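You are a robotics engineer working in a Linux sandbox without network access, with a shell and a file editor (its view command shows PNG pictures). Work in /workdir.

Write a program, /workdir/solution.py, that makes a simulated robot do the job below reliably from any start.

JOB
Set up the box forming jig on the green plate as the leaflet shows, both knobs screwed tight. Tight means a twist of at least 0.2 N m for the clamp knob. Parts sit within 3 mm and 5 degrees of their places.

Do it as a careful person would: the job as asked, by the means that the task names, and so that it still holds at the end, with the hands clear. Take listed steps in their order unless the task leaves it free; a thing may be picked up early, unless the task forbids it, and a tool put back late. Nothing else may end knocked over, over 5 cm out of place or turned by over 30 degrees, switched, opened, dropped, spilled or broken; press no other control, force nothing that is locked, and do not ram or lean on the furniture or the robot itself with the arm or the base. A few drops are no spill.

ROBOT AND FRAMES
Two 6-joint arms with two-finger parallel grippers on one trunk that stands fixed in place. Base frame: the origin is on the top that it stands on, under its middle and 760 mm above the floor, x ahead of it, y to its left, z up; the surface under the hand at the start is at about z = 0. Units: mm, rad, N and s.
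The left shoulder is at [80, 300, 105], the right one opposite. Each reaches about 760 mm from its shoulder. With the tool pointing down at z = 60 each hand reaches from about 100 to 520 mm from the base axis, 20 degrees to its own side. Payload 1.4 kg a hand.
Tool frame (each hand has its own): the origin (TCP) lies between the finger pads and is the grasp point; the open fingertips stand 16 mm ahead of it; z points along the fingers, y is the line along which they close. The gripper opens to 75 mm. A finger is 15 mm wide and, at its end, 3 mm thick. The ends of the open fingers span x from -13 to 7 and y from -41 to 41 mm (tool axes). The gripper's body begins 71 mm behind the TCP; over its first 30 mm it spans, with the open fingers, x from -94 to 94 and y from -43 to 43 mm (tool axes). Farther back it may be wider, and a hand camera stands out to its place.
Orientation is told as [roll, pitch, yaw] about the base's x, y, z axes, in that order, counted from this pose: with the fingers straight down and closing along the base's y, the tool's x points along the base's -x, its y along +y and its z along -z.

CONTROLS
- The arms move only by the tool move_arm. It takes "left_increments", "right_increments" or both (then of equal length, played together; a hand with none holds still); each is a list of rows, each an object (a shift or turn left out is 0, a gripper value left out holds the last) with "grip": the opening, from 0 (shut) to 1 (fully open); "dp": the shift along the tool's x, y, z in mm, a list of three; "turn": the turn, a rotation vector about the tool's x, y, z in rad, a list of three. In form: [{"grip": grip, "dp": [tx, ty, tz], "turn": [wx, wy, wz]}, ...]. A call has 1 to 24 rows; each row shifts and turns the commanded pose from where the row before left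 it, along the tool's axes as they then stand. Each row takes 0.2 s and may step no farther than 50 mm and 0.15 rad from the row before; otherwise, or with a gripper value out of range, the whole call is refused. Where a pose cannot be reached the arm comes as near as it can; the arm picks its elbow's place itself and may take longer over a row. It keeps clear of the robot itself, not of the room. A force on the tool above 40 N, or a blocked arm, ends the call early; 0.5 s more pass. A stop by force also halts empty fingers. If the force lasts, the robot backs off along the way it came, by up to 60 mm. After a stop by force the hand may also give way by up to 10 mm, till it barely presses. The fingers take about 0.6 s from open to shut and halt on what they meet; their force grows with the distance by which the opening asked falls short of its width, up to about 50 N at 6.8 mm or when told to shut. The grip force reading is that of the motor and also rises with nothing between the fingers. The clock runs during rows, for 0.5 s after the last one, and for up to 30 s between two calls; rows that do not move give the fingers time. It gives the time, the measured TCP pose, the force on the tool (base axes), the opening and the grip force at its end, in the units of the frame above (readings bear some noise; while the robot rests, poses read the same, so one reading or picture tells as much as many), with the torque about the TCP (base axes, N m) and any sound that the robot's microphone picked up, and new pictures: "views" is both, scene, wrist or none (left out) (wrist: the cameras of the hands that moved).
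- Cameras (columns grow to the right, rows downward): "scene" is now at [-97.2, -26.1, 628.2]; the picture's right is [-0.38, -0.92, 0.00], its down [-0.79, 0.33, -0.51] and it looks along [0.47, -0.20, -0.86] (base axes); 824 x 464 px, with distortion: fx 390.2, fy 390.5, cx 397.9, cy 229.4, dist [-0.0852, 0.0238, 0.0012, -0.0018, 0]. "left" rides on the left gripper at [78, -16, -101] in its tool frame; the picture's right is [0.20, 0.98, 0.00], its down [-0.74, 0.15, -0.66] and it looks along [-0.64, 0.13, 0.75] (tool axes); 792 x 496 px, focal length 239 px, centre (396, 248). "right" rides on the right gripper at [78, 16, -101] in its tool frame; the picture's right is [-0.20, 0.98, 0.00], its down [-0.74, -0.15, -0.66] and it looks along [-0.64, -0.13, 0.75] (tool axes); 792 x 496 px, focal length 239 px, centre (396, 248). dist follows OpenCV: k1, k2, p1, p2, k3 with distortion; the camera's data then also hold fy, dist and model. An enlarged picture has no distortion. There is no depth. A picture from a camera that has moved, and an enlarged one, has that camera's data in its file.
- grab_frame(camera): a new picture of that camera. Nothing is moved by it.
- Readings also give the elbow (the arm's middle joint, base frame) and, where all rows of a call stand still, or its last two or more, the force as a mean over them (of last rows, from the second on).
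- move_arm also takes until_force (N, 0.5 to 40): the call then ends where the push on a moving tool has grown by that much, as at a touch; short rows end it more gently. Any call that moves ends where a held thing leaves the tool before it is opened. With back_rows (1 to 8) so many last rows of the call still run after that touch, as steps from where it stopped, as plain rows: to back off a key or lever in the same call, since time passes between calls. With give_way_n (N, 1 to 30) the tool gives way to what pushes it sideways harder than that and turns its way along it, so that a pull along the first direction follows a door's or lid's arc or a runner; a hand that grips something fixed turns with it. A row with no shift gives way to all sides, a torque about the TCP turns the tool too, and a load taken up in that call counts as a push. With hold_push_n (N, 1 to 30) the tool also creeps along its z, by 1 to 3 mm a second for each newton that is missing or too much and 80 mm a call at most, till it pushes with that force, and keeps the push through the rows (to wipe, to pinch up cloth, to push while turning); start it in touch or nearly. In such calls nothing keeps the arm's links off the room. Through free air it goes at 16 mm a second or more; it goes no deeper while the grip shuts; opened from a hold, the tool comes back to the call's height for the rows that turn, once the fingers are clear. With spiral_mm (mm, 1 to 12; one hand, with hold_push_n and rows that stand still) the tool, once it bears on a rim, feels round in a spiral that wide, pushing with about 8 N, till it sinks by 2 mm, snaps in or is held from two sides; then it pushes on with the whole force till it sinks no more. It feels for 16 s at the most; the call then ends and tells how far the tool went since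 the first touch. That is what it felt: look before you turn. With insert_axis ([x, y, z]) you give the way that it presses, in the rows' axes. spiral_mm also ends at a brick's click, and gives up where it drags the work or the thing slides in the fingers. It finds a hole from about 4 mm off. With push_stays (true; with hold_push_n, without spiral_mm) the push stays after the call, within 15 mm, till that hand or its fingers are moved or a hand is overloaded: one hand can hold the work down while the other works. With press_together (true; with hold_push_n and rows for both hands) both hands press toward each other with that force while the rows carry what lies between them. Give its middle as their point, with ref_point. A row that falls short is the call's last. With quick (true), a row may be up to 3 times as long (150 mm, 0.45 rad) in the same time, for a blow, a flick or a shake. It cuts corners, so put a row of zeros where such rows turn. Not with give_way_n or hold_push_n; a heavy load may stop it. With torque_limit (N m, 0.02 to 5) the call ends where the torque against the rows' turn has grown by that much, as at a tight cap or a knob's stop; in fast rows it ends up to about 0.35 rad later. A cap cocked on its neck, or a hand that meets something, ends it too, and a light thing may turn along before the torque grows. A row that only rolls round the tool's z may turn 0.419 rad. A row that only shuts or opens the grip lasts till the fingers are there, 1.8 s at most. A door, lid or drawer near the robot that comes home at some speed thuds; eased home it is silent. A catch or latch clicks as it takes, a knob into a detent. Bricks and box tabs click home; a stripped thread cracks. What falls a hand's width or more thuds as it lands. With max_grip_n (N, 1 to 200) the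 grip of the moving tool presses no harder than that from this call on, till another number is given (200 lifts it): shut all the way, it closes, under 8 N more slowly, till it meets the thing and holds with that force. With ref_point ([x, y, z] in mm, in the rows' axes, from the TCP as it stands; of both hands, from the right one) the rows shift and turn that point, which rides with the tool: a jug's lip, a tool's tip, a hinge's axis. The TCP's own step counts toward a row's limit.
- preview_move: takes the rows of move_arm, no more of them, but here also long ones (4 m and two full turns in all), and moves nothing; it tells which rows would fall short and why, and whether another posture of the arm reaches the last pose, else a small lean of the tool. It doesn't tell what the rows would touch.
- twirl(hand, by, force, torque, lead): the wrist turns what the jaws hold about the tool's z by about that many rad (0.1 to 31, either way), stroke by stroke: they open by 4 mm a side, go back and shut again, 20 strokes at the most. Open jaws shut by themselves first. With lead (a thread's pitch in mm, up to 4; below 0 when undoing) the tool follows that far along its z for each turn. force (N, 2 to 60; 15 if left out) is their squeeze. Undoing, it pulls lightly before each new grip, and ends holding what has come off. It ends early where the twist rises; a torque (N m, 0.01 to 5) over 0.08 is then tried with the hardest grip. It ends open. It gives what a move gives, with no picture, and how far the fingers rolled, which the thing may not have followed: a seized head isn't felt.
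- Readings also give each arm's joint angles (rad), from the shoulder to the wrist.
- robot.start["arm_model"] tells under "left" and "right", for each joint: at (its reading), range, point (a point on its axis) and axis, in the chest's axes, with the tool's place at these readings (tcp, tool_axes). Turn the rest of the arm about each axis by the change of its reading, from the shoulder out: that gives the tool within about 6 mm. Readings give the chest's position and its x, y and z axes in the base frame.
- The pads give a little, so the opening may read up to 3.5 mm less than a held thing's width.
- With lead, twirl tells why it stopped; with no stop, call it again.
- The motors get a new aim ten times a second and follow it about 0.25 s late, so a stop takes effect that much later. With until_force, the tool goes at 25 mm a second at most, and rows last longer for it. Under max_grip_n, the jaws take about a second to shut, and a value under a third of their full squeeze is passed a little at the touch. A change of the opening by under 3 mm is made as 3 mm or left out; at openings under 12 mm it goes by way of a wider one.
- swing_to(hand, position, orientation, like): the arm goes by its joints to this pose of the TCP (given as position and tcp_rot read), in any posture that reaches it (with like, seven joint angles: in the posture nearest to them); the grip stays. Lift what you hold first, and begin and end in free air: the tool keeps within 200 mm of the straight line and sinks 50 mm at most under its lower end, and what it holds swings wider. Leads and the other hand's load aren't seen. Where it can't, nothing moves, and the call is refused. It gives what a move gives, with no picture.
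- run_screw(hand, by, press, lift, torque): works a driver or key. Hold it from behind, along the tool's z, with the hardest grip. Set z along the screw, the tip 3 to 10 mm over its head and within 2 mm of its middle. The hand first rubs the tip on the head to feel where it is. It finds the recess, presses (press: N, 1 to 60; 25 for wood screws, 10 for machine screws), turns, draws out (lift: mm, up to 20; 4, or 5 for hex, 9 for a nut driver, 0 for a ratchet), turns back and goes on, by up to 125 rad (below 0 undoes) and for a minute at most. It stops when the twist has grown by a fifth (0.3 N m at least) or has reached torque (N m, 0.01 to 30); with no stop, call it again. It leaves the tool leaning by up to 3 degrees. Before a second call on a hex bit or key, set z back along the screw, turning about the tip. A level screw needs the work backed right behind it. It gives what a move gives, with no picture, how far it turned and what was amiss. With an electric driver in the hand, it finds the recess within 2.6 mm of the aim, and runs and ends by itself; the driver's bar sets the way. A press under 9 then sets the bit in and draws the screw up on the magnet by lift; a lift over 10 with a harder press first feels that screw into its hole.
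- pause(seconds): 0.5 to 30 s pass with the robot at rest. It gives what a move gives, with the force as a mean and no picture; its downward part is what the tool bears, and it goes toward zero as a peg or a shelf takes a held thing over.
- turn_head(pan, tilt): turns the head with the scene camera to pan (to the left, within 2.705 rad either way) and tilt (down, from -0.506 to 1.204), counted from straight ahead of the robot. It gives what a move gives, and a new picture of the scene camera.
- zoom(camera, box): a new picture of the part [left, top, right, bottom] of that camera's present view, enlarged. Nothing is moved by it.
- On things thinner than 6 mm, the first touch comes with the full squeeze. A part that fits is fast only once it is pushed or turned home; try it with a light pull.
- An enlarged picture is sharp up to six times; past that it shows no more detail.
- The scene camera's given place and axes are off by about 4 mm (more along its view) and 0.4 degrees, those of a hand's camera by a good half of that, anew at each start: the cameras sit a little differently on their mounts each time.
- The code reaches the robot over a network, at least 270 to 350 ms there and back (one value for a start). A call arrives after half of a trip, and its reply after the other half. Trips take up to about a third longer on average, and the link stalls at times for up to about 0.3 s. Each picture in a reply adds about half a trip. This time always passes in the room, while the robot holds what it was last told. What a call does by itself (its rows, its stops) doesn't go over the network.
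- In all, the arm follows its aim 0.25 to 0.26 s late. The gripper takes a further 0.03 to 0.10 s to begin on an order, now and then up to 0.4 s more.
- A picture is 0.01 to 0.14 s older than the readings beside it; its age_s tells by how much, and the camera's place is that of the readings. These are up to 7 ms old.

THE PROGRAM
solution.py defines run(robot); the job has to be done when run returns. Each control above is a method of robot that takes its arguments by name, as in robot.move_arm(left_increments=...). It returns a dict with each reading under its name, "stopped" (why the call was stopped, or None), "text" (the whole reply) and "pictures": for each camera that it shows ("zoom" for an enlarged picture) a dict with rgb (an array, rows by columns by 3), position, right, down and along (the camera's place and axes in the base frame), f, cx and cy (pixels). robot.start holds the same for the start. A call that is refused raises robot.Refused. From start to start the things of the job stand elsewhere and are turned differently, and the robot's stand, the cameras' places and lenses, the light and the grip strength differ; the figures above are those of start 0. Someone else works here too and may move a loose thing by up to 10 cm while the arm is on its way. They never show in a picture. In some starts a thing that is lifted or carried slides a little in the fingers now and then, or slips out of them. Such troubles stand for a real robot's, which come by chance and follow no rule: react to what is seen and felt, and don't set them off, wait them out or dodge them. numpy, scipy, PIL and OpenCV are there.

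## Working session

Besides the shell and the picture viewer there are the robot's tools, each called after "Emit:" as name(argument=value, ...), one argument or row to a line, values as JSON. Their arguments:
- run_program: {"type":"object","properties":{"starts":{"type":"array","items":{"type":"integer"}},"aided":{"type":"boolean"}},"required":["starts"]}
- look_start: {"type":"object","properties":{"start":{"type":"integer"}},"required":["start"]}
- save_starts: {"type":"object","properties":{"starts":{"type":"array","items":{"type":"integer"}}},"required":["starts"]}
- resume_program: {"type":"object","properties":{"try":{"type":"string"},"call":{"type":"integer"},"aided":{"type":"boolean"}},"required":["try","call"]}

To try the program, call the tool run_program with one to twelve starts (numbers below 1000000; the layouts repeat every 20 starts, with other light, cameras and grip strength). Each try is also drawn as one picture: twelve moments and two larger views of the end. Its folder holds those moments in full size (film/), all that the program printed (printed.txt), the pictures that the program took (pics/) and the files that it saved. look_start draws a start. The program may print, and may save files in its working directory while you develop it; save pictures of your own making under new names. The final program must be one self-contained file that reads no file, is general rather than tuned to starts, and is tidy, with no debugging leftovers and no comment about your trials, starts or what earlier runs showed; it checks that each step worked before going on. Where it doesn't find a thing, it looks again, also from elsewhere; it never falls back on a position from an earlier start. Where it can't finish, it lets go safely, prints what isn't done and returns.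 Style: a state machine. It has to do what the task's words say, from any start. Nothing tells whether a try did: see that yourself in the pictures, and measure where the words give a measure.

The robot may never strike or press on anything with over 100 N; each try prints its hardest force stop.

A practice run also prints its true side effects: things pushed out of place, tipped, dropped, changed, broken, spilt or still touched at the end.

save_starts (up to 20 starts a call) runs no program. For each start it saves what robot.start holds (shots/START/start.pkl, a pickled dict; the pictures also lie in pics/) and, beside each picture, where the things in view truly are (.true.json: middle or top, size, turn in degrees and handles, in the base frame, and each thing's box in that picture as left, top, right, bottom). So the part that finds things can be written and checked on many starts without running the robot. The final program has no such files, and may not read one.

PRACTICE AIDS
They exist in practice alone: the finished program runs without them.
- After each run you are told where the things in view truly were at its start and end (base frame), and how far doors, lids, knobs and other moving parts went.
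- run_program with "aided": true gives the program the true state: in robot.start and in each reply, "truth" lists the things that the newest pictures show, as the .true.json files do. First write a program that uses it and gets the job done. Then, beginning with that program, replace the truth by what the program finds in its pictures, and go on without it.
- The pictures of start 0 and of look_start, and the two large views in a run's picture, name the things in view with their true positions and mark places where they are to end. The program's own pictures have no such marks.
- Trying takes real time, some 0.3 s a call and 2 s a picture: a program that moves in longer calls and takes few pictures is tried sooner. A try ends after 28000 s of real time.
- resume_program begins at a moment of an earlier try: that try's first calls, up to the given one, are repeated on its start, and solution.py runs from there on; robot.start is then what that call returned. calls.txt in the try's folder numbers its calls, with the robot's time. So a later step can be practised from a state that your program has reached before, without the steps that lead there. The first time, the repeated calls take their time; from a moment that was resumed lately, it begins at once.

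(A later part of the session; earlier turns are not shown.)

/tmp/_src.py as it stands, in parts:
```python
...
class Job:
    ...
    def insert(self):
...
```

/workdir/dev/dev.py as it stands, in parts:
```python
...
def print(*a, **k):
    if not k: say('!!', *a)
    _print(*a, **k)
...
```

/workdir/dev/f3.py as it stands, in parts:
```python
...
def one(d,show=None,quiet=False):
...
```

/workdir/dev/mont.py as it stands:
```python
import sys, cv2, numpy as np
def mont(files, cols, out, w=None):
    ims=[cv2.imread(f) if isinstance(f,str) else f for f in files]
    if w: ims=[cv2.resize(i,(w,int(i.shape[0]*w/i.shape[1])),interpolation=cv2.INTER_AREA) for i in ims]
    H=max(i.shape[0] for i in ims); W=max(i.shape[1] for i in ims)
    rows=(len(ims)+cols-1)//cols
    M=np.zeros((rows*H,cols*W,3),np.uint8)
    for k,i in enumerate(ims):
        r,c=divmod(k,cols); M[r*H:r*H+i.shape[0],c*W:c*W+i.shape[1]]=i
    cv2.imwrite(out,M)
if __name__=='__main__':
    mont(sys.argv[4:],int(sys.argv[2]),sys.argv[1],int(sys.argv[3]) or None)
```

Emit:
run_program(
  starts=[40,42,43,44,47,48,50,57],
)

```text
start 40: the program ran to its end; ended at 912 s after 485 calls; force stops 0; side effects: none; picture: runs/017_start40/film.png
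truly, at the start (base frame, mm): jig plate middle [242.0, -34.0, 19.0], turned 162.0 degrees; corner block middle [220.0, 221.0, 23.0], turned -90.0 degrees; corner block middle [220.0, 149.0, 23.0], turned -90.0 degrees; corner block middle [286.0, 221.0, 23.0], turned 0.0 degrees; corner block middle [286.0, 149.0, 23.0], turned -90.0 degrees; side fence middle [344.0, 185.0, 20.0], turned -90.0 degrees; side fence middle [397.0, 185.0, 20.0], turned -90.0 degrees; former block middle [379.0, -310.0, 34.0], turned 83.0 degrees; creasing stick middle [213.0, -347.0, 59.0], turned -90.0 degrees; clamp knob middle [213.0, -241.0, 19.0], turned -90.0 degrees; clamp knob middle [261.0, -307.0, 19.0], turned 19.0 degrees; front wall middle [392.0, 358.0, 20.0], turned to 13.0 degrees (shut 90.0, open 0.0); far front hook tab middle [405.0, 350.0, 12.0], turned to -0.0 degrees (shut 90.0, open 0.0); far front hook tab middle [476.0, 292.0, 26.0], turned to 20.0 degrees (shut 90.0, open 0.0); near lid corner tab middle [393.0, 349.0, 3.0], turned to 0.0 degrees (shut 90.0, open 0.0); near lid corner tab middle [384.0, 345.0, 2.0], turned to 0.0 degrees (shut 90.0, open 0.0)
truly, at the end (base frame, mm): jig plate middle [242.0, -34.0, 19.0], turned 162.0 degrees; corner block middle [341.0, -11.0, 23.0], turned -19.0 degrees; corner block middle [309.0, -111.0, 23.0], turned -109.0 degrees; corner block middle [177.0, 43.0, 23.0], turned 72.0 degrees; corner block middle [143.0, -55.0, 23.0], turned 162.0 degrees; side fence middle [264.0, 33.0, 20.0], turned -18.0 degrees; side fence middle [220.0, -101.0, 20.0], turned -19.0 degrees; former block middle [243.0, -34.0, 33.0], turned -18.0 degrees; creasing stick middle [125.0, 5.0, 59.0], turned -38.0 degrees; clamp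 knob middle [264.0, 34.0, 42.0], turned -13.0 degrees; clamp knob middle [220.0, -101.0, 42.0], turned 37.0 degrees; yellow t-shirt middle [78.0, 694.0, 32.0], its own corners (two of the hem, then the upper outer ends) [[-1.0, 689.0, 1.0], [71.0, 699.0, 1.0], [127.0, 596.0, 1.0], [23.0, 771.0, 1.0]], the middle of its top edge [161.0, 672.0, 5.0], 20% lying open; far lid corner tab middle [251.0, 525.0, 1.0], turned to 0.0 degrees (shut 90.0, open 0.0); far lid corner tab middle [269.0, 531.0, 4.0], turned to 0.0 degrees (shut 90.0, open 0.0); near front hook tab middle [266.0, 516.0, 13.0], turned to -0.0 degrees (shut 90.0, open 0.0); far lid corner tab middle [280.0, 541.0, 5.0], turned to 0.0 degrees (shut 90.0, open 0.0)
truly, parts that move: front wall turns from 90 (shut) to 0 (open) degrees: 13 at the start, 13 to 13 on the way, 13 at the end; far front hook tab turns from 90 (shut) to 0 (open) degrees: -0 at the start, -0 to -0 on the way, -0 at the end; far front hook tab turns from 90 (shut) to 0 (open) degrees: 20 at the start, 20 to 20 on the way, 20 at the end; near lid corner tab turns from 90 (shut) to 0 (open) degrees: 0 at the start, 0 to 0 on the way, 0 at the end; near lid corner tab turns from 90 (shut) to 0 (open) degrees: 0 at the start, 0 to 0 on the way, 0 at the end; far lid side flap turns from 90 (shut) to 0 (open) degrees: 88.7 at the start, 88.7 to 88.7 on the way, 88.7 at the end; near lid side flap turns from 90 (shut) to 0 (open) degrees: 88.7 at the start, 88.7 to 88.7 on the way, 88.7 at the end; far lid side flap turns from 90 (shut) to 0 (open) degrees: 88.7 at the start, 88.7 to 88.7 on the way, 88.7 at the end
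The jig is set up.

start 42: the program did not end by itself; ended at 13 s after 6 calls; force stops 0; side effects: none; picture: runs/017_start42/film.png
truly, at the start (base frame, mm): jig plate middle [290.0, -155.0, 19.0], turned -90.0 degrees; corner block middle [220.0, 121.0, 23.0], turned -90.0 degrees; corner block middle [216.0, 37.0, 23.0], turned -131.0 degrees; corner block middle [286.0, 121.0, 23.0], turned 0.0 degrees; corner block middle [286.0, 49.0, 23.0], turned -90.0 degrees; side fence middle [344.0, 85.0, 20.0], turned -90.0 degrees; side fence middle [397.0, 85.0, 20.0], turned -90.0 degrees; former block middle [376.0, -470.0, 34.0], turned 61.0 degrees; creasing stick middle [213.0, -447.0, 59.0], turned -90.0 degrees; clamp knob middle [213.0, -341.0, 19.0], turned -90.0 degrees; front wall middle [392.0, 258.0, 20.0], turned to 13.0 degrees (shut 90.0, open 0.0); front wall middle [372.0, 312.0, 14.0], turned to -0.0 degrees (shut 90.0, open 0.0); box blank middle [442.0, 318.0, 16.0], turned -130.0 degrees; far front hook tab middle [405.0, 250.0, 12.0], turned to -0.0 degrees (shut 90.0, open 0.0); near lid corner tab middle [387.0, 260.0, 4.0], turned to 0.0 degrees (shut 90.0, open 0.0); near lid corner tab middle [393.0, 249.0, 3.0], turned to 0.0 degrees (shut 90.0, open 0.0)
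truly, at the end (base frame, mm): jig plate middle [290.0, -155.0, 19.0], turned -90.0 degrees; corner block middle [220.0, 121.0, 23.0], turned -90.0 degrees; corner block middle [216.0, 37.0, 23.0], turned -131.0 degrees; corner block middle [286.0, 121.0, 23.0], turned 0.0 degrees; corner block middle [286.0, 49.0, 23.0], turned -90.0 degrees; side fence middle [344.0, 85.0, 20.0], turned -90.0 degrees; side fence middle [397.0, 85.0, 20.0], turned -90.0 degrees; former block middle [376.0, -470.0, 34.0], turned 61.0 degrees; creasing stick middle [213.0, -447.0, 59.0], turned -90.0 degrees; clamp knob middle [213.0, -341.0, 19.0], turned -90.0 degrees; clamp knob middle [213.0, -393.0, 19.0], turned -90.0 degrees; yellow t-shirt middle [78.0, 594.0, 32.0], its own corners (two of the hem, then the upper outer ends) [[-1.0, 589.0, 1.0], [71.0, 599.0, 1.0], [127.0, 496.0, 1.0], [23.0, 671.0, 1.0]], the middle of its top edge [161.0, 572.0, 5.0], 20% lying open; mobile phone middle [386.0, -540.0, 5.0], turned -89.0 degrees; far lid corner tab middle [251.0, 425.0, 1.0], turned to 0.0 degrees (shut 90.0, open 0.0); far lid corner tab middle [280.0, 441.0, 5.0], turned to 0.0 degrees (shut 90.0, open 0.0); far lid corner tab middle [269.0, 431.0, 4.0], turned to 0.0 degrees (shut 90.0, open 0.0)
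truly, parts that move: front wall turns from 90 (shut) to 0 (open) degrees: 13 at the start, 13 to 13 on the way, 13 at the end; front wall turns from 90 (shut) to 0 (open) degrees: -0 at the start, -0 to -0 on the way, -0 at the end; far front hook tab turns from 90 (shut) to 0 (open) degrees: -0 at the start, -0 to -0 on the way, -0 at the end; near lid corner tab turns from 90 (shut) to 0 (open) degrees: 0 at the start, 0 to 0 on the way, 0 at the end; near lid corner tab turns from 90 (shut) to 0 (open) degrees: 0 at the start, 0 to 0 on the way, 0 at the end; near lid side flap turns from 90 (shut) to 0 (open) degrees: 88.7 at the start, 88.7 to 88.7 on the way, 88.7 at the end; far lid side flap turns from 90 (shut) to 0 (open) degrees: 88.7 at the start, 88.7 to 88.7 on the way, 88.7 at the end; far lid corner tab turns from 90 (shut) to 0 (open) degrees: 0 at the start, 0 to 0 on the way, 0 at the end

start 43: the program did not end by itself; ended at 14 s after 6 calls; force stops 0; side effects: none; picture: runs/017_start43/film.png
truly, at the start (base frame, mm): jig plate middle [261.0, -58.0, 19.0], turned -176.0 degrees; corner block middle [201.0, 228.0, 23.0], turned -88.0 degrees; corner block middle [189.0, 151.0, 23.0], turned 126.0 degrees; corner block middle [286.0, 221.0, 23.0], turned 0.0 degrees; corner block middle [286.0, 149.0, 23.0], turned -90.0 degrees; side fence middle [344.0, 185.0, 20.0], turned -90.0 degrees; side fence middle [397.0, 185.0, 20.0], turned -90.0 degrees; former block middle [333.0, -353.0, 34.0], turned -79.0 degrees; creasing stick middle [212.0, -350.0, 59.0], turned -87.0 degrees; clamp knob middle [236.0, -229.0, 19.0], turned -143.0 degrees; clamp knob middle [384.0, -225.0, 19.0], turned -163.0 degrees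; front wall middle [392.0, 358.0, 20.0], turned to 13.0 degrees (shut 90.0, open 0.0); far front hook tab middle [405.0, 350.0, 12.0], turned to -0.0 degrees (shut 90.0, open 0.0); far front hook tab middle [476.0, 292.0, 26.0], turned to 20.0 degrees (shut 90.0, open 0.0); near lid corner tab middle [393.0, 349.0, 3.0], turned to 0.0 degrees (shut 90.0, open 0.0); near lid corner tab middle [384.0, 345.0, 2.0], turned to 0.0 degrees (shut 90.0, open 0.0)
truly, at the end (base frame, mm): jig plate middle [261.0, -58.0, 19.0], turned -176.0 degrees; corner block middle [201.0, 228.0, 23.0], turned -88.0 degrees; corner block middle [189.0, 151.0, 23.0], turned 126.0 degrees; corner block middle [286.0, 221.0, 23.0], turned 0.0 degrees; corner block middle [286.0, 149.0, 23.0], turned -90.0 degrees; side fence middle [344.0, 185.0, 20.0], turned -90.0 degrees; side fence middle [397.0, 185.0, 20.0], turned -90.0 degrees; former block middle [333.0, -353.0, 34.0], turned -79.0 degrees; creasing stick middle [212.0, -350.0, 59.0], turned -87.0 degrees; clamp knob middle [236.0, -229.0, 19.0], turned -143.0 degrees; clamp knob middle [384.0, -225.0, 19.0], turned -163.0 degrees; yellow t-shirt middle [78.0, 694.0, 32.0], its own corners (two of the hem, then the upper outer ends) [[-1.0, 689.0, 1.0], [71.0, 699.0, 1.0], [127.0, 596.0, 1.0], [23.0, 771.0, 1.0]], the middle of its top edge [161.0, 672.0, 5.0], 20% lying open; charging plug middle [158.0, -437.0, 4.0], turned -154.0 degrees; far lid corner tab middle [251.0, 525.0, 1.0], turned to 0.0 degrees (shut 90.0, open 0.0); far lid corner tab middle [269.0, 531.0, 4.0], turned to 0.0 degrees (shut 90.0, open 0.0); near front hook tab middle [266.0, 516.0, 13.0], turned to -0.0 degrees (shut 90.0, open 0.0)
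truly, parts that move: front wall turns from 90 (shut) to 0 (open) degrees: 13 at the start, 13 to 13 on the way, 13 at the end; far front hook tab turns from 90 (shut) to 0 (open) degrees: -0 at the start, -0 to -0 on the way, -0 at the end; far front hook tab turns from 90 (shut) to 0 (open) degrees: 20 at the start, 20 to 20 on the way, 20 at the end; near lid corner tab turns from 90 (shut) to 0 (open) degrees: 0 at the start, 0 to 0 on the way, 0 at the end; near lid corner tab turns from 90 (shut) to 0 (open) degrees: 0 at the start, 0 to 0 on the way, 0 at the end; far lid side flap turns from 90 (shut) to 0 (open) degrees: 88.7 at the start, 88.7 to 88.7 on the way, 88.7 at the end; far lid side flap turns from 90 (shut) to 0 (open) degrees: 88.7 at the start, 88.7 to 88.7 on the way, 88.7 at the end; far lid corner tab turns from 90 (shut) to 0 (open) degrees: 0 at the start, 0 to 0 on the way, 0 at the end

start 44: the program did not end by itself; ended at 13 s after 6 calls; force stops 0; side effects: none; picture: runs/017_start44/film.png
truly, at the start (base frame, mm): jig plate middle [246.0, -69.0, 19.0], turned 9.0 degrees; corner block middle [208.0, 248.0, 23.0], turned -126.0 degrees; corner block middle [180.0, 137.0, 21.0], turned -107.0 degrees; corner block middle [286.0, 240.0, 23.0], turned -151.0 degrees; corner block middle [263.0, 134.0, 23.0], turned -5.0 degrees; side fence middle [344.0, 185.0, 20.0], turned -90.0 degrees; side fence middle [397.0, 185.0, 20.0], turned -90.0 degrees; former block middle [394.0, -303.0, 33.0], turned -19.0 degrees; creasing stick middle [213.0, -347.0, 59.0], turned -90.0 degrees; clamp knob middle [213.0, -241.0, 19.0], turned -90.0 degrees; clamp knob middle [239.0, -287.0, 19.0], turned 167.0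 degrees; front wall middle [392.0, 358.0, 20.0], turned to 13.0 degrees (shut 90.0, open 0.0); far front hook tab middle [405.0, 350.0, 12.0], turned to -0.0 degrees (shut 90.0, open 0.0); far front hook tab middle [476.0, 292.0, 26.0], turned to 20.0 degrees (shut 90.0, open 0.0); near lid corner tab middle [393.0, 349.0, 3.0], turned to 0.0 degrees (shut 90.0, open 0.0); near lid corner tab middle [384.0, 345.0, 2.0], turned to 0.0 degrees (shut 90.0, open 0.0)
truly, at the end (base frame, mm): jig plate middle [246.0, -69.0, 19.0], turned 9.0 degrees; corner block middle [208.0, 248.0, 23.0], turned -126.0 degrees; corner block middle [180.0, 137.0, 21.0], turned -107.0 degrees; corner block middle [286.0, 240.0, 23.0], turned -151.0 degrees; corner block middle [263.0, 134.0, 23.0], turned -5.0 degrees; side fence middle [344.0, 185.0, 20.0], turned -90.0 degrees; side fence middle [397.0, 185.0, 20.0], turned -90.0 degrees; former block middle [394.0, -303.0, 33.0], turned -19.0 degrees; creasing stick middle [213.0, -347.0, 59.0], turned -90.0 degrees; clamp knob middle [213.0, -241.0, 19.0], turned -90.0 degrees; clamp knob middle [239.0, -287.0, 19.0], turned 167.0 degrees; far lid corner tab middle [251.0, 525.0, 1.0], turned to 0.0 degrees (shut 90.0, open 0.0); far lid corner tab middle [269.0, 531.0, 4.0], turned to 0.0 degrees (shut 90.0, open 0.0); near front hook tab middle [266.0, 516.0, 13.0], turned to -0.0 degrees (shut 90.0, open 0.0); far lid corner tab middle [280.0, 541.0, 5.0], turned to 0.0 degrees (shut 90.0, open 0.0); far lid corner tab middle [256.0, 509.0, 2.0], turned to -0.0 degrees (shut 90.0, open 0.0)
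truly, parts that move: front wall turns from 90 (shut) to 0 (open) degrees: 13 at the start, 13 to 13 on the way, 13 at the end; far front hook tab turns from 90 (shut) to 0 (open) degrees: -0 at the start, -0 to -0 on the way, -0 at the end; far front hook tab turns from 90 (shut) to 0 (open) degrees: 20 at the start, 20 to 20 on the way, 20 at the end; near lid corner tab turns from 90 (shut) to 0 (open) degrees: 0 at the start, 0 to 0 on the way, 0 at the end; near lid corner tab turns from 90 (shut) to 0 (open) degrees: 0 at the start, 0 to 0 on the way, 0 at the end; far lid side flap turns from 90 (shut) to 0 (open) degrees: 88.7 at the start, 88.7 to 88.7 on the way, 88.7 at the end; near lid side flap turns from 90 (shut) to 0 (open) degrees: 88.7 at the start, 88.7 to 88.7 on the way, 88.7 at the end; far lid corner tab turns from 90 (shut) to 0 (open) degrees: 0 at the start, 0 to 0 on the way, 0 at the end

start 47: the program did not end by itself; ended at 13 s after 6 calls; force stops 0; side effects: none; picture: runs/017_start47/film.png
truly, at the start (base frame, mm): jig plate middle [290.0, -155.0, 19.0], turned -90.0 degrees; corner block middle [220.0, 121.0, 23.0], turned -90.0 degrees; corner block middle [195.0, 44.0, 23.0], turned -114.0 degrees; corner block middle [291.0, 143.0, 23.0], turned -177.0 degrees; corner block middle [286.0, 49.0, 23.0], turned -90.0 degrees; side fence middle [344.0, 85.0, 20.0], turned -90.0 degrees; side fence middle [397.0, 85.0, 20.0], turned -90.0 degrees; former block middle [383.0, -455.0, 34.0], turned 119.0 degrees; creasing stick middle [213.0, -447.0, 59.0], turned -90.0 degrees; clamp knob middle [261.0, -381.0, 19.0], turned -176.0 degrees; clamp knob middle [213.0, -393.0, 19.0], turned -90.0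 degrees; front wall middle [392.0, 258.0, 20.0], turned to 13.0 degrees (shut 90.0, open 0.0); front wall middle [372.0, 312.0, 14.0], turned to -0.0 degrees (shut 90.0, open 0.0); box blank middle [442.0, 318.0, 16.0], turned -130.0 degrees; far front hook tab middle [405.0, 250.0, 12.0], turned to -0.0 degrees (shut 90.0, open 0.0); near lid corner tab middle [387.0, 260.0, 4.0], turned to 0.0 degrees (shut 90.0, open 0.0)
truly, at the end (base frame, mm): jig plate middle [290.0, -155.0, 19.0], turned -90.0 degrees; corner block middle [220.0, 121.0, 23.0], turned -90.0 degrees; corner block middle [195.0, 44.0, 23.0], turned -114.0 degrees; corner block middle [291.0, 143.0, 23.0], turned -177.0 degrees; corner block middle [286.0, 49.0, 23.0], turned -90.0 degrees; side fence middle [344.0, 85.0, 20.0], turned -90.0 degrees; side fence middle [397.0, 85.0, 20.0], turned -90.0 degrees; former block middle [383.0, -455.0, 34.0], turned 119.0 degrees; creasing stick middle [213.0, -447.0, 59.0], turned -90.0 degrees; clamp knob middle [261.0, -381.0, 19.0], turned -176.0 degrees; clamp knob middle [213.0, -393.0, 19.0], turned -90.0 degrees; yellow t-shirt middle [78.0, 594.0, 32.0], its own corners (two of the hem, then the upper outer ends) [[-1.0, 589.0, 1.0], [71.0, 599.0, 1.0], [127.0, 496.0, 1.0], [23.0, 671.0, 1.0]], the middle of its top edge [161.0, 572.0, 5.0], 20% lying open; mobile phone middle [361.0, -528.0, 5.0], turned -93.0 degrees; far lid corner tab middle [251.0, 425.0, 1.0], turned to 0.0 degrees (shut 90.0, open 0.0); far lid corner tab middle [280.0, 441.0, 5.0], turned to 0.0 degrees (shut 90.0, open 0.0); far lid corner tab middle [269.0, 431.0, 4.0], turned to 0.0 degrees (shut 90.0, open 0.0)
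truly, parts that move: front wall turns from 90 (shut) to 0 (open) degrees: 13 at the start, 13 to 13 on the way, 13 at the end; front wall turns from 90 (shut) to 0 (open) degrees: -0 at the start, -0 to -0 on the way, -0 at the end; far front hook tab turns from 90 (shut) to 0 (open) degrees: -0 at the start, -0 to -0 on the way, -0 at the end; near lid corner tab turns from 90 (shut) to 0 (open) degrees: 0 at the start, 0 to 0 on the way, 0 at the end; far lid corner tab turns from 90 (shut) to 0 (open) degrees: 0 at the start, 0 to 0 on the way, 0 at the end; near end wall turns from 90 (shut) to 0 (open) degrees: -0 at the start, -0 to -0 on the way, -0 at the end; near front hook tab turns from 90 (shut) to 0 (open) degrees: -0 at the start, -0 to -0 on the way, -0 at the end; far lid corner tab turns from 90 (shut) to 0 (open) degrees: 0 at the start, 0 to 0 on the way, 0 at the end

start 48: the program ran to its end; ended at 974 s after 513 calls; force stops 0; side effects: none; picture: runs/017_start48/film.png
truly, at the start (base frame, mm): jig plate middle [290.0, -205.0, 19.0], turned -90.0 degrees; corner block middle [182.0, 74.0, 21.0], turned -100.0 degrees; corner block middle [220.0, -1.0, 23.0], turned -90.0 degrees; corner block middle [286.0, 71.0, 23.0], turned 0.0 degrees; corner block middle [286.0, -1.0, 23.0], turned -90.0 degrees; side fence middle [344.0, 35.0, 20.0], turned -90.0 degrees; side fence middle [397.0, 35.0, 20.0], turned -90.0 degrees; former block middle [396.0, -452.0, 33.0], turned -147.0 degrees; creasing stick middle [213.0, -497.0, 59.0], turned -90.0 degrees; clamp knob middle [213.0, -391.0, 19.0], turned -90.0 degrees; clamp knob middle [213.0, -443.0, 19.0], turned -90.0 degrees; near end wall middle [358.0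, 338.0, 29.0], turned to 32.0 degrees (shut 90.0, open 0.0); box blank middle [427.0, 319.0, 15.0], turned -134.0 degrees; box blank middle [394.0, 332.0, 14.0], turned -140.0 degrees; front wall middle [372.0, 262.0, 14.0], turned to -0.0 degrees (shut 90.0, open 0.0); box blank middle [442.0, 268.0, 16.0], turned -130.0 degrees
truly, at the end (base frame, mm): jig plate middle [290.0, -205.0, 19.0], turned -90.0 degrees; corner block middle [343.0, -117.0, 23.0], turned 0.0 degrees; corner block middle [342.0, -292.0, 23.0], turned -91.0 degrees; corner block middle [238.0, -118.0, 23.0], turned 90.0 degrees; corner block middle [238.0, -292.0, 23.0], turned 180.0 degrees; side fence middle [220.0, -204.0, 20.0], turned -90.0 degrees; side fence middle [362.0, -205.0, 20.0], turned -90.0 degrees; former block middle [292.0, -203.0, 33.0], turned 90.0 degrees; creasing stick middle [290.0, -327.0, 59.0], turned 38.0 degrees; clamp knob middle [219.0, -205.0, 42.0], turned -138.0 degrees; clamp knob middle [361.0, -205.0, 42.0], turned -38.0 degrees; yellow t-shirt middle [78.0, 544.0, 32.0], its own corners (two of the hem, then the upper outer ends) [[-1.0, 539.0, 1.0], [71.0, 549.0, 1.0], [127.0, 446.0, 1.0], [23.0, 621.0, 1.0]], the middle of its top edge [161.0, 522.0, 5.0], 20% lying open; mobile phone middle [361.0, -578.0, 5.0], turned -93.0 degrees; jig former board middle [310.0, -445.0, 14.0], turned -90.0 degrees; near end wall middle [321.0, 419.0, 14.0], turned to -0.0 degrees (shut 90.0, open 0.0); far lid corner tab middle [280.0, 391.0, 5.0], turned to 0.0 degrees (shut 90.0, open 0.0)
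truly, parts that move: near end wall turns from 90 (shut) to 0 (open) degrees: 32 at the start, -0 to 32 on the way, -0 at the end; front wall turns from 90 (shut) to 0 (open) degrees: -0 at the start, -0 to 13 on the way, 13 at the end; far front hook tab turns from 90 (shut) to 0 (open) degrees: 20 at the start, 20 to 20 on the way, 20 at the end; near lid corner tab turns from 90 (shut) to 0 (open) degrees: 0 at the start, 0 to 89.2 on the way, 89.2 at the end; near lid corner tab turns from 90 (shut) to 0 (open) degrees: 0 at the start, 0 to 0 on the way, 0 at the end; near lid corner tab turns from 90 (shut) to 0 (open) degrees: 0 at the start, 0 to 0 on the way, 0 at the end; far back hook tab turns from 90 (shut) to 0 (open) degrees: 0 at the start, 0 to 0 on the way, 0 at the end; far lid side flap turns from 90 (shut) to 0 (open) degrees: 0 at the start, 0 to 0 on the way, 0 at the end
Setback in state release: the former does not sit in its place
The jig is set up.

start 50: the program did not end by itself; ended at 13 s after 6 calls; force stops 0; side effects: none; picture: runs/017_start50/film.png
truly, at the start (base frame, mm): jig plate middle [245.0, -131.0, 19.0], turned 12.0 degrees; corner block middle [223.0, 105.0, 23.0], turned -4.0 degrees; corner block middle [187.0, 28.0, 22.0], turned 90.0 degrees; corner block middle [286.0, 121.0, 23.0], turned 0.0 degrees; corner block middle [286.0, 49.0, 23.0], turned -90.0 degrees; side fence middle [344.0, 85.0, 20.0], turned -90.0 degrees; side fence middle [397.0, 85.0, 20.0], turned -90.0 degrees; former block middle [422.0, -379.0, 33.0], turned -8.0 degrees; creasing stick middle [213.0, -447.0, 59.0], turned -90.0 degrees; clamp knob middle [213.0, -341.0, 19.0], turned -90.0 degrees;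 front wall middle [392.0, 258.0, 20.0], turned to 13.0 degrees (shut 90.0, open 0.0); front wall middle [372.0, 312.0, 14.0], turned to -0.0 degrees (shut 90.0, open 0.0); box blank middle [442.0, 318.0, 16.0], turned -130.0 degrees; far front hook tab middle [405.0, 250.0, 12.0], turned to -0.0 degrees (shut 90.0, open 0.0); near lid corner tab middle [387.0, 260.0, 4.0], turned to 0.0 degrees (shut 90.0, open 0.0); near front hook tab middle [314.0, 328.0, 30.0], turned to 36.0 degrees (shut 90.0, open 0.0)
truly, at the end (base frame, mm): jig plate middle [245.0, -131.0, 19.0], turned 12.0 degrees; corner block middle [223.0, 105.0, 23.0], turned -4.0 degrees; corner block middle [187.0, 28.0, 22.0], turned 90.0 degrees; corner block middle [286.0, 121.0, 23.0], turned 0.0 degrees; corner block middle [286.0, 49.0, 23.0], turned -90.0 degrees; side fence middle [344.0, 85.0, 20.0], turned -90.0 degrees; side fence middle [397.0, 85.0, 20.0], turned -90.0 degrees; former block middle [422.0, -379.0, 33.0], turned -8.0 degrees; creasing stick middle [213.0, -447.0, 59.0], turned -90.0 degrees; clamp knob middle [213.0, -341.0, 19.0], turned -90.0 degrees; clamp knob middle [213.0, -393.0, 19.0], turned -90.0 degrees; yellow t-shirt middle [78.0, 594.0, 32.0], its own corners (two of the hem, then the upper outer ends) [[-1.0, 589.0, 1.0], [71.0, 599.0, 1.0], [127.0, 496.0, 1.0], [23.0, 671.0, 1.0]], the middle of its top edge [161.0, 572.0, 5.0], 20% lying open; far lid corner tab middle [251.0, 425.0, 1.0], turned to 0.0 degrees (shut 90.0, open 0.0); far lid corner tab middle [280.0, 441.0, 5.0], turned to 0.0 degrees (shut 90.0, open 0.0); mobile phone middle [361.0, -528.0, 5.0], turned -93.0 degrees; far lid corner tab middle [269.0, 431.0, 4.0], turned to 0.0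 degrees (shut 90.0, open 0.0)
truly, parts that move: front wall turns from 90 (shut) to 0 (open) degrees: 13 at the start, 13 to 13 on the way, 13 at the end; front wall turns from 90 (shut) to 0 (open) degrees: -0 at the start, -0 to -0 on the way, -0 at the end; far front hook tab turns from 90 (shut) to 0 (open) degrees: -0 at the start, -0 to -0 on the way, -0 at the end; near lid corner tab turns from 90 (shut) to 0 (open) degrees: 0 at the start, 0 to 0 on the way, 0 at the end; near front hook tab turns from 90 (shut) to 0 (open) degrees: 36 at the start, -0 to 36 on the way, -0 at the end; far lid side flap turns from 90 (shut) to 0 (open) degrees: 88.7 at the start, 88.7 to 88.7 on the way, 88.7 at the end; near end wall turns from 90 (shut) to 0 (open) degrees: -0 at the start, -0 to -0 on the way, -0 at the end; far lid corner tab turns from 90 (shut) to 0 (open) degrees: -0 at the start, -0 to -0 on the way, -0 at the end

start 57: the program ran to its end; ended at 1594 s after 515 calls; force stops 0; side effects: none; picture: runs/017_start57/film.png
truly, at the start (base frame, mm): jig plate middle [290.0, -55.0, 19.0], turned -90.0 degrees; corner block middle [220.0, 221.0, 23.0], turned -90.0 degrees; corner block middle [220.0, 149.0, 23.0], turned -90.0 degrees; corner block middle [286.0, 221.0, 23.0], turned 0.0 degrees; corner block middle [286.0, 149.0, 23.0], turned -90.0 degrees; side fence middle [344.0, 185.0, 20.0], turned -90.0 degrees; side fence middle [397.0, 185.0, 20.0], turned -90.0 degrees; former block middle [362.0, -338.0, 34.0], turned 108.0 degrees; creasing stick middle [213.0, -347.0, 59.0], turned -90.0 degrees; clamp knob middle [177.0, -228.0, 14.0], turned 87.0 degrees; clamp knob middle [253.0, -311.0, 19.0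], turned 94.0 degrees; front wall middle [392.0, 358.0, 20.0], turned to 13.0 degrees (shut 90.0, open 0.0); far front hook tab middle [405.0, 350.0, 12.0], turned to -0.0 degrees (shut 90.0, open 0.0); far front hook tab middle [476.0, 292.0, 26.0], turned to 20.0 degrees (shut 90.0, open 0.0); near lid corner tab middle [393.0, 349.0, 3.0], turned to 0.0 degrees (shut 90.0, open 0.0); near lid corner tab middle [384.0, 345.0, 2.0], turned to 0.0 degrees (shut 90.0, open 0.0)
truly, at the end (base frame, mm): jig plate middle [290.0, -55.0, 19.0], turned -90.0 degrees; corner block middle [220.0, 221.0, 23.0], turned -90.0 degrees; corner block middle [220.0, 149.0, 23.0], turned -90.0 degrees; corner block middle [286.0, 221.0, 23.0], turned 0.0 degrees; corner block middle [238.0, -142.0, 23.0], turned -179.0 degrees; side fence middle [344.0, 185.0, 20.0], turned -90.0 degrees; side fence middle [397.0, 185.0, 20.0], turned -90.0 degrees; former block middle [362.0, -338.0, 34.0], turned 108.0 degrees; creasing stick middle [213.0, -347.0, 59.0], turned -90.0 degrees; clamp knob middle [177.0, -228.0, 14.0], turned 87.0 degrees; clamp knob middle [253.0, -311.0, 19.0], turned 94.0 degrees; yellow t-shirt middle [78.0, 694.0, 32.0], its own corners (two of the hem, then the upper outer ends) [[-1.0, 689.0, 1.0], [71.0, 699.0, 1.0], [127.0, 596.0, 1.0], [23.0, 771.0, 1.0]], the middle of its top edge [161.0, 672.0, 5.0], 20% lying open; charging plug middle [158.0, -437.0, 4.0], turned -154.0 degrees; far lid corner tab middle [251.0, 525.0, 1.0], turned to 0.0 degrees (shut 90.0, open 0.0); far lid corner tab middle [269.0, 531.0, 4.0], turned to 0.0 degrees (shut 90.0, open 0.0); near front hook tab middle [266.0, 516.0, 13.0], turned to -0.0 degrees (shut 90.0, open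 0.0)
truly, parts that move: front wall turns from 90 (shut) to 0 (open) degrees: 13 at the start, 13 to 13 on the way, 13 at the end; far front hook tab turns from 90 (shut) to 0 (open) degrees: -0 at the start, -0 to -0 on the way, -0 at the end; far front hook tab turns from 90 (shut) to 0 (open) degrees: 20 at the start, 20 to 20 on the way, 20 at the end; near lid corner tab turns from 90 (shut) to 0 (open) degrees: 0 at the start, 0 to 0 on the way, 0 at the end; near lid corner tab turns from 90 (shut) to 0 (open) degrees: 0 at the start, 0 to 0 on the way, 0 at the end; far lid side flap turns from 90 (shut) to 0 (open) degrees: 88.7 at the start, -0 to 88.7 on the way, -0 at the end; near lid side flap turns from 90 (shut) to 0 (open) degrees: 88.7 at the start, 88.7 to 88.7 on the way, 88.7 at the end; near front hook tab turns from 90 (shut) to 0 (open) degrees: -0 at the start, -0 to -0 on the way, -0 at the end
Setback in state approach: the jig is not as it was
Setback in state approach: the jig is not as it was
Setback in state approach: the jig is not as it was
Setback in state approach: the jig is not as it was
Setback in state approach: the jig is not as it was
Setback in state approach: the jig is not as it was
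Setback in state approach: the jig is not as it was
Setback in state approach: the jig is not as it was
Setback in state approach: the jig is not as it was
Setback in state approach: the jig is not as it was
Setback in state approach: the jig is not as it was
Setback in state approach: the jig is not as it was
Setback in state approach: the jig is not as it was
Setback in state approach: the jig is not as it was
Setback in state approach: the jig is not as it was
Setback in state approach: the jig is not as it was
Setback in state approach: the jig is not as it was
Setback in state approach: the jig is not as it was
Setback in state approach: the jig is not as it was
Setback in state approach: the jig is not as it was
Setback in state approach: the jig is not as it was
Setback in state approach: the jig is not as it was
Setback in state approach: the jig is not as it was
Setback in state approach: the jig is not as it was
Setback in state approach: the jig is not as it was
Setback in state approach: the jig is not as it was
Setback in state approach: the jig is not as it was
Setback in state approach: the jig is not as it was
Setback in state approach: the jig is not as it was
Setback in state approach: the jig is not as it was
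Setback in state approach: the jig is not as it was
Setback in state approach: the jig is not as it was
Setback in state approach: the jig is not as it was
Setback in state approach: the jig is not as it was
Setback in state approach: the jig is not as it was
Setback in state approach: the jig is not as it was
Setback in state approach: the jig is not as it was
Setback in state approach: the jig is not as it was
Setback in state approach: the jig is not as it was
Setback in state approach: the jig is not as it was
Not done: block, block, block, fence, fence, knob, knob, former, stick.
```

```bash
cd /workdir; head -8 /tmp/mem.log; tail -3 /tmp/mem.log; cat runs/017_start42/printed.txt runs/017_start42/log.txt | tail -5; ls -la --time-style=full-iso runs/017*/log.txt | cut -c30-; (dmesg 2>/dev/null | tail -5); ls runs/017_start42
```

```text
17:24:09 Mem: 3984 376 3516 13 312 3608 0.88 1.15 0.86 2/126 3518
17:25:09 Mem: 3984 987 3059 13 123 2997 1.91 1.30 0.93 3/145 3617
17:26:09 Mem: 3984 872 3149 13 173 3111 1.19 1.24 0.93 2/142 3652
17:27:09 Mem: 3984 849 3160 13 192 3134 0.75 1.10 0.90 2/142 3658
17:28:09 Mem: 3984 1015 2975 13 212 2969 0.72 1.02 0.89 3/142 3664
17:29:09 Mem: 3984 798 3175 13 228 3185 0.55 0.91 0.86 2/143 3671
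17:30:09 Mem: 3984 1006 2945 13 251 2977 0.82 0.90 0.86 3/143 3677
17:31:09 Mem: 3984 866 3077 13 260 3118 0.46 0.78 0.82 2/142 3683
17:49:10 Mem: 3984 658 3142 13 404 3325 0.42 0.48 0.61 2/132 3817
17:50:10 Mem: 3984 485 3322 13 397 3498 0.41 0.47 0.59 3/132 3823
17:51:10 Mem: 3984 321 3452 13 431 3663 0.42 0.47 0.59 2/128 3829
#0 t=0 survey
3 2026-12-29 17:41:30.494031985 +0000 runs/017_start40/log.txt
4 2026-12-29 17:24:40.555703762 +0000 runs/017_start42/log.txt
4 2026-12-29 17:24:40.982607656 +0000 runs/017_start43/log.txt
4 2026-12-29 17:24:55.925459826 +0000 runs/017_start44/log.txt
4 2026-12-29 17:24:55.927761706 +0000 runs/017_start47/log.txt
6 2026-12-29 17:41:22.533946529 +0000 runs/017_start48/log.txt
4 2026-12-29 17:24:56.346855761 +0000 runs/017_start50/log.txt
9 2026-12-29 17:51:00.651268231 +0000 runs/017_start57/log.txt
calls.txt
ck000_survey.pkl
film
film.png
log.txt
pics
printed.txt
solution.py
```

```bash
cd /workdir; python - <<'E'
import sys,resource; sys.path.insert(0,'dev')
from f3 import *
print(resource.getrusage(0).ru_maxrss//1024); one('/workdir/runs/017_start42'); print('peak MB',resource.getrusage(0).ru_maxrss//1024)
E
grep -m2 -B5 '!!' runs/017_start57/log.txt | cut -c1-250; grep -B12 -A12 '!! Setback' runs/017_start48/log.txt | cut -c1-250; grep twists runs/017*/log.txt
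```

```text
88
42 12s leaflet [(([427., -86.]), 0)] PL1.00 BL.65.67.61.60 FE.79.70 FO.74 KN.72.69!![ -3. -58.  -2.] y-0 t0/0  ST.63!![  0. -10.  -6.] y0 t0/0 
peak MB 1925
  v37 0.4s plate 0.72/496 C [ 0.1  0.3  0.1  0.1 -0.  -0. ] focus 0.75/125 at [ 234.5 -150.3    7.5] tilt 1.1 seat [ 0.7 -0.1 -0.5  0.1 -1.1  0.3] 
#37 t=92 choose
== block left cost 0.6 w 44 steep 0 from [284.1 213.6   8.4] to [234.9  23.8   8. ] slot 0.8s
#37 t=92 approach
  v43 0.4s plate 0.25/175 C [ 4.6 -1.2 -2.7  0.6  0.2  0.1] focus 0.75/127 at [284.2 213.1   8. ] tilt 0.4 LOW plate:0.25/175
!! Setback in state approach: the jig is not as it was
--
  seated 0.74/611 0.75/139
#51 t=122 choose
== block left cost 0.6 w 44 steep 1 from [286.  213.3   5.3] to [235.4  23.4   8. ] slot 0.8s
#51 t=122 approach
  v55 0.4s plate 0.28/145 C [ 4.  -0.1 -1.8  0.6 -0.   0.1] focus 0.74/126 at [284.6 212.    7. ] tilt 0.3 LOW plate:0.28/145
!! Setback in state approach: the jig is not as it was
  v425 0.5s plate 0.82/198 C [ 0.7 -0.   0.5 -0.  -0.2 -0. ] focus 0.76/126 at [ 391.8 -455.     6.3] tilt 0.3 
  = former right cost 0.3 w 20 steep 0 from [ 391.8 -455.     6.3] to [ 287.4 -206.6    8. ] slot 0.8s
#425 t=839 grip
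  v428 0.4s plate 0.83/199 C [ 0.4  0.7  0.5 -0.1  0.   0.2] focus 0.78/135 at [ 391.9 -455.3    6.7] tilt 0.7 
#433 t=851 carry
#434 t=857 aim
  v435 0.4s plate 0.16/37 C [-0.   1.3  0.2  0.2  0.1 -0.1] held 0.73/119 slip [-1.2 -0.3  0.4 -1.   0.5 -0. ] off [-3.1 -5.3 41.4 -0.7 -1.1  0.8] LOW plate:0.16/37
  v439 0.4s plate 0.76/16 C [ 0.1  0.6  0.1  0.2  0.1 -0.2] held 0.73/119 slip [-1.2 -0.3  0.4 -1.1  0.3 -0. ] off [ 0.2  0.8 34.   0.1  0.1 -0.2] 
#439 t=861 insert
  height -2.2 [-0.2, -0.1, 0.4]
#443 t=869 release
  v446 0.5s plate 0.81/70 C [-0.   0.7  0.3  0.   0.1 -0.1] focus 0.78/132 at [ 289.3 -204.8    4.8] tilt 2.2 seat [ 2.   1.8 -3.2 -0.3  2.2 -0.1] 
!! Setback in state release: the former does not sit in its place
#446 t=872 recover
#448 t=876 survey
  s453 2.0s plate [ 284.  -203.5    0. ] -90.4 | former [ 288. -203.    5.] t1 q0.76 | stick [ 208. -499.    5.] t0 q0.60 
  seated 0.32/283 0.69/149 0.72/141 0.81/134 0.78/134 0.80/140 0.70/139 0.71/76 0.68/80
#453 t=882 choose
== former right cost 0.6 w 20 steep 1 from [ 287.6 -202.5    4.7] to [ 284.  -203.5    8. ] slot 0.2s
#453 t=882 approach
  v456 0.5s plate 0.79/49 C [ 3.  -1.8  0.1 -0.  -0.1  0.1] focus 0.75/138 at [ 285.9 -202.4    4.6] tilt 1.9 
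#456 t=894 choose
== stick right cost 0.5 w 20.5 steep 15 from [ 208.2 -499.3    4.7] to [ 283.2 -327.1    8. ] slot 0.3s
#456 t=894 approach
  v460 0.3s plate 0.00/0 C [ 0.4  0.1  0.1 -0.  -0.   0. ] focus 0.74/196 at [ 208.9 -498.9    7.8] tilt 0.0 
runs/017_start40/log.txt:  twists [15. 15. 27. 29. 38. 42.]
runs/017_start40/log.txt:  twists [19. 27. 29. 29. 36. 44. 48.]
runs/017_start48/log.txt:  twists [14. 20. 26. 30. 24. 36. 36.]
runs/017_start48/log.txt:  twists [19. 19. 28. 42. 31. 41. 50.]
```

```bash
cd /workdir; python - <<'E'
import cv2,sys; sys.path.insert(0,'dev')
from mont import mont
ims=[cv2.imread(f) for f in ('runs/017_start57/v043.jpg','runs/017_start48/v435.jpg','runs/017_start48/v439.jpg','runs/017_start48/v446.jpg')]
mont([cv2.resize(i,None,fx=.55,fy=.55,interpolation=cv2.INTER_AREA) for i in ims],2,'out/a.png')
E
```

```text
(no output)
```

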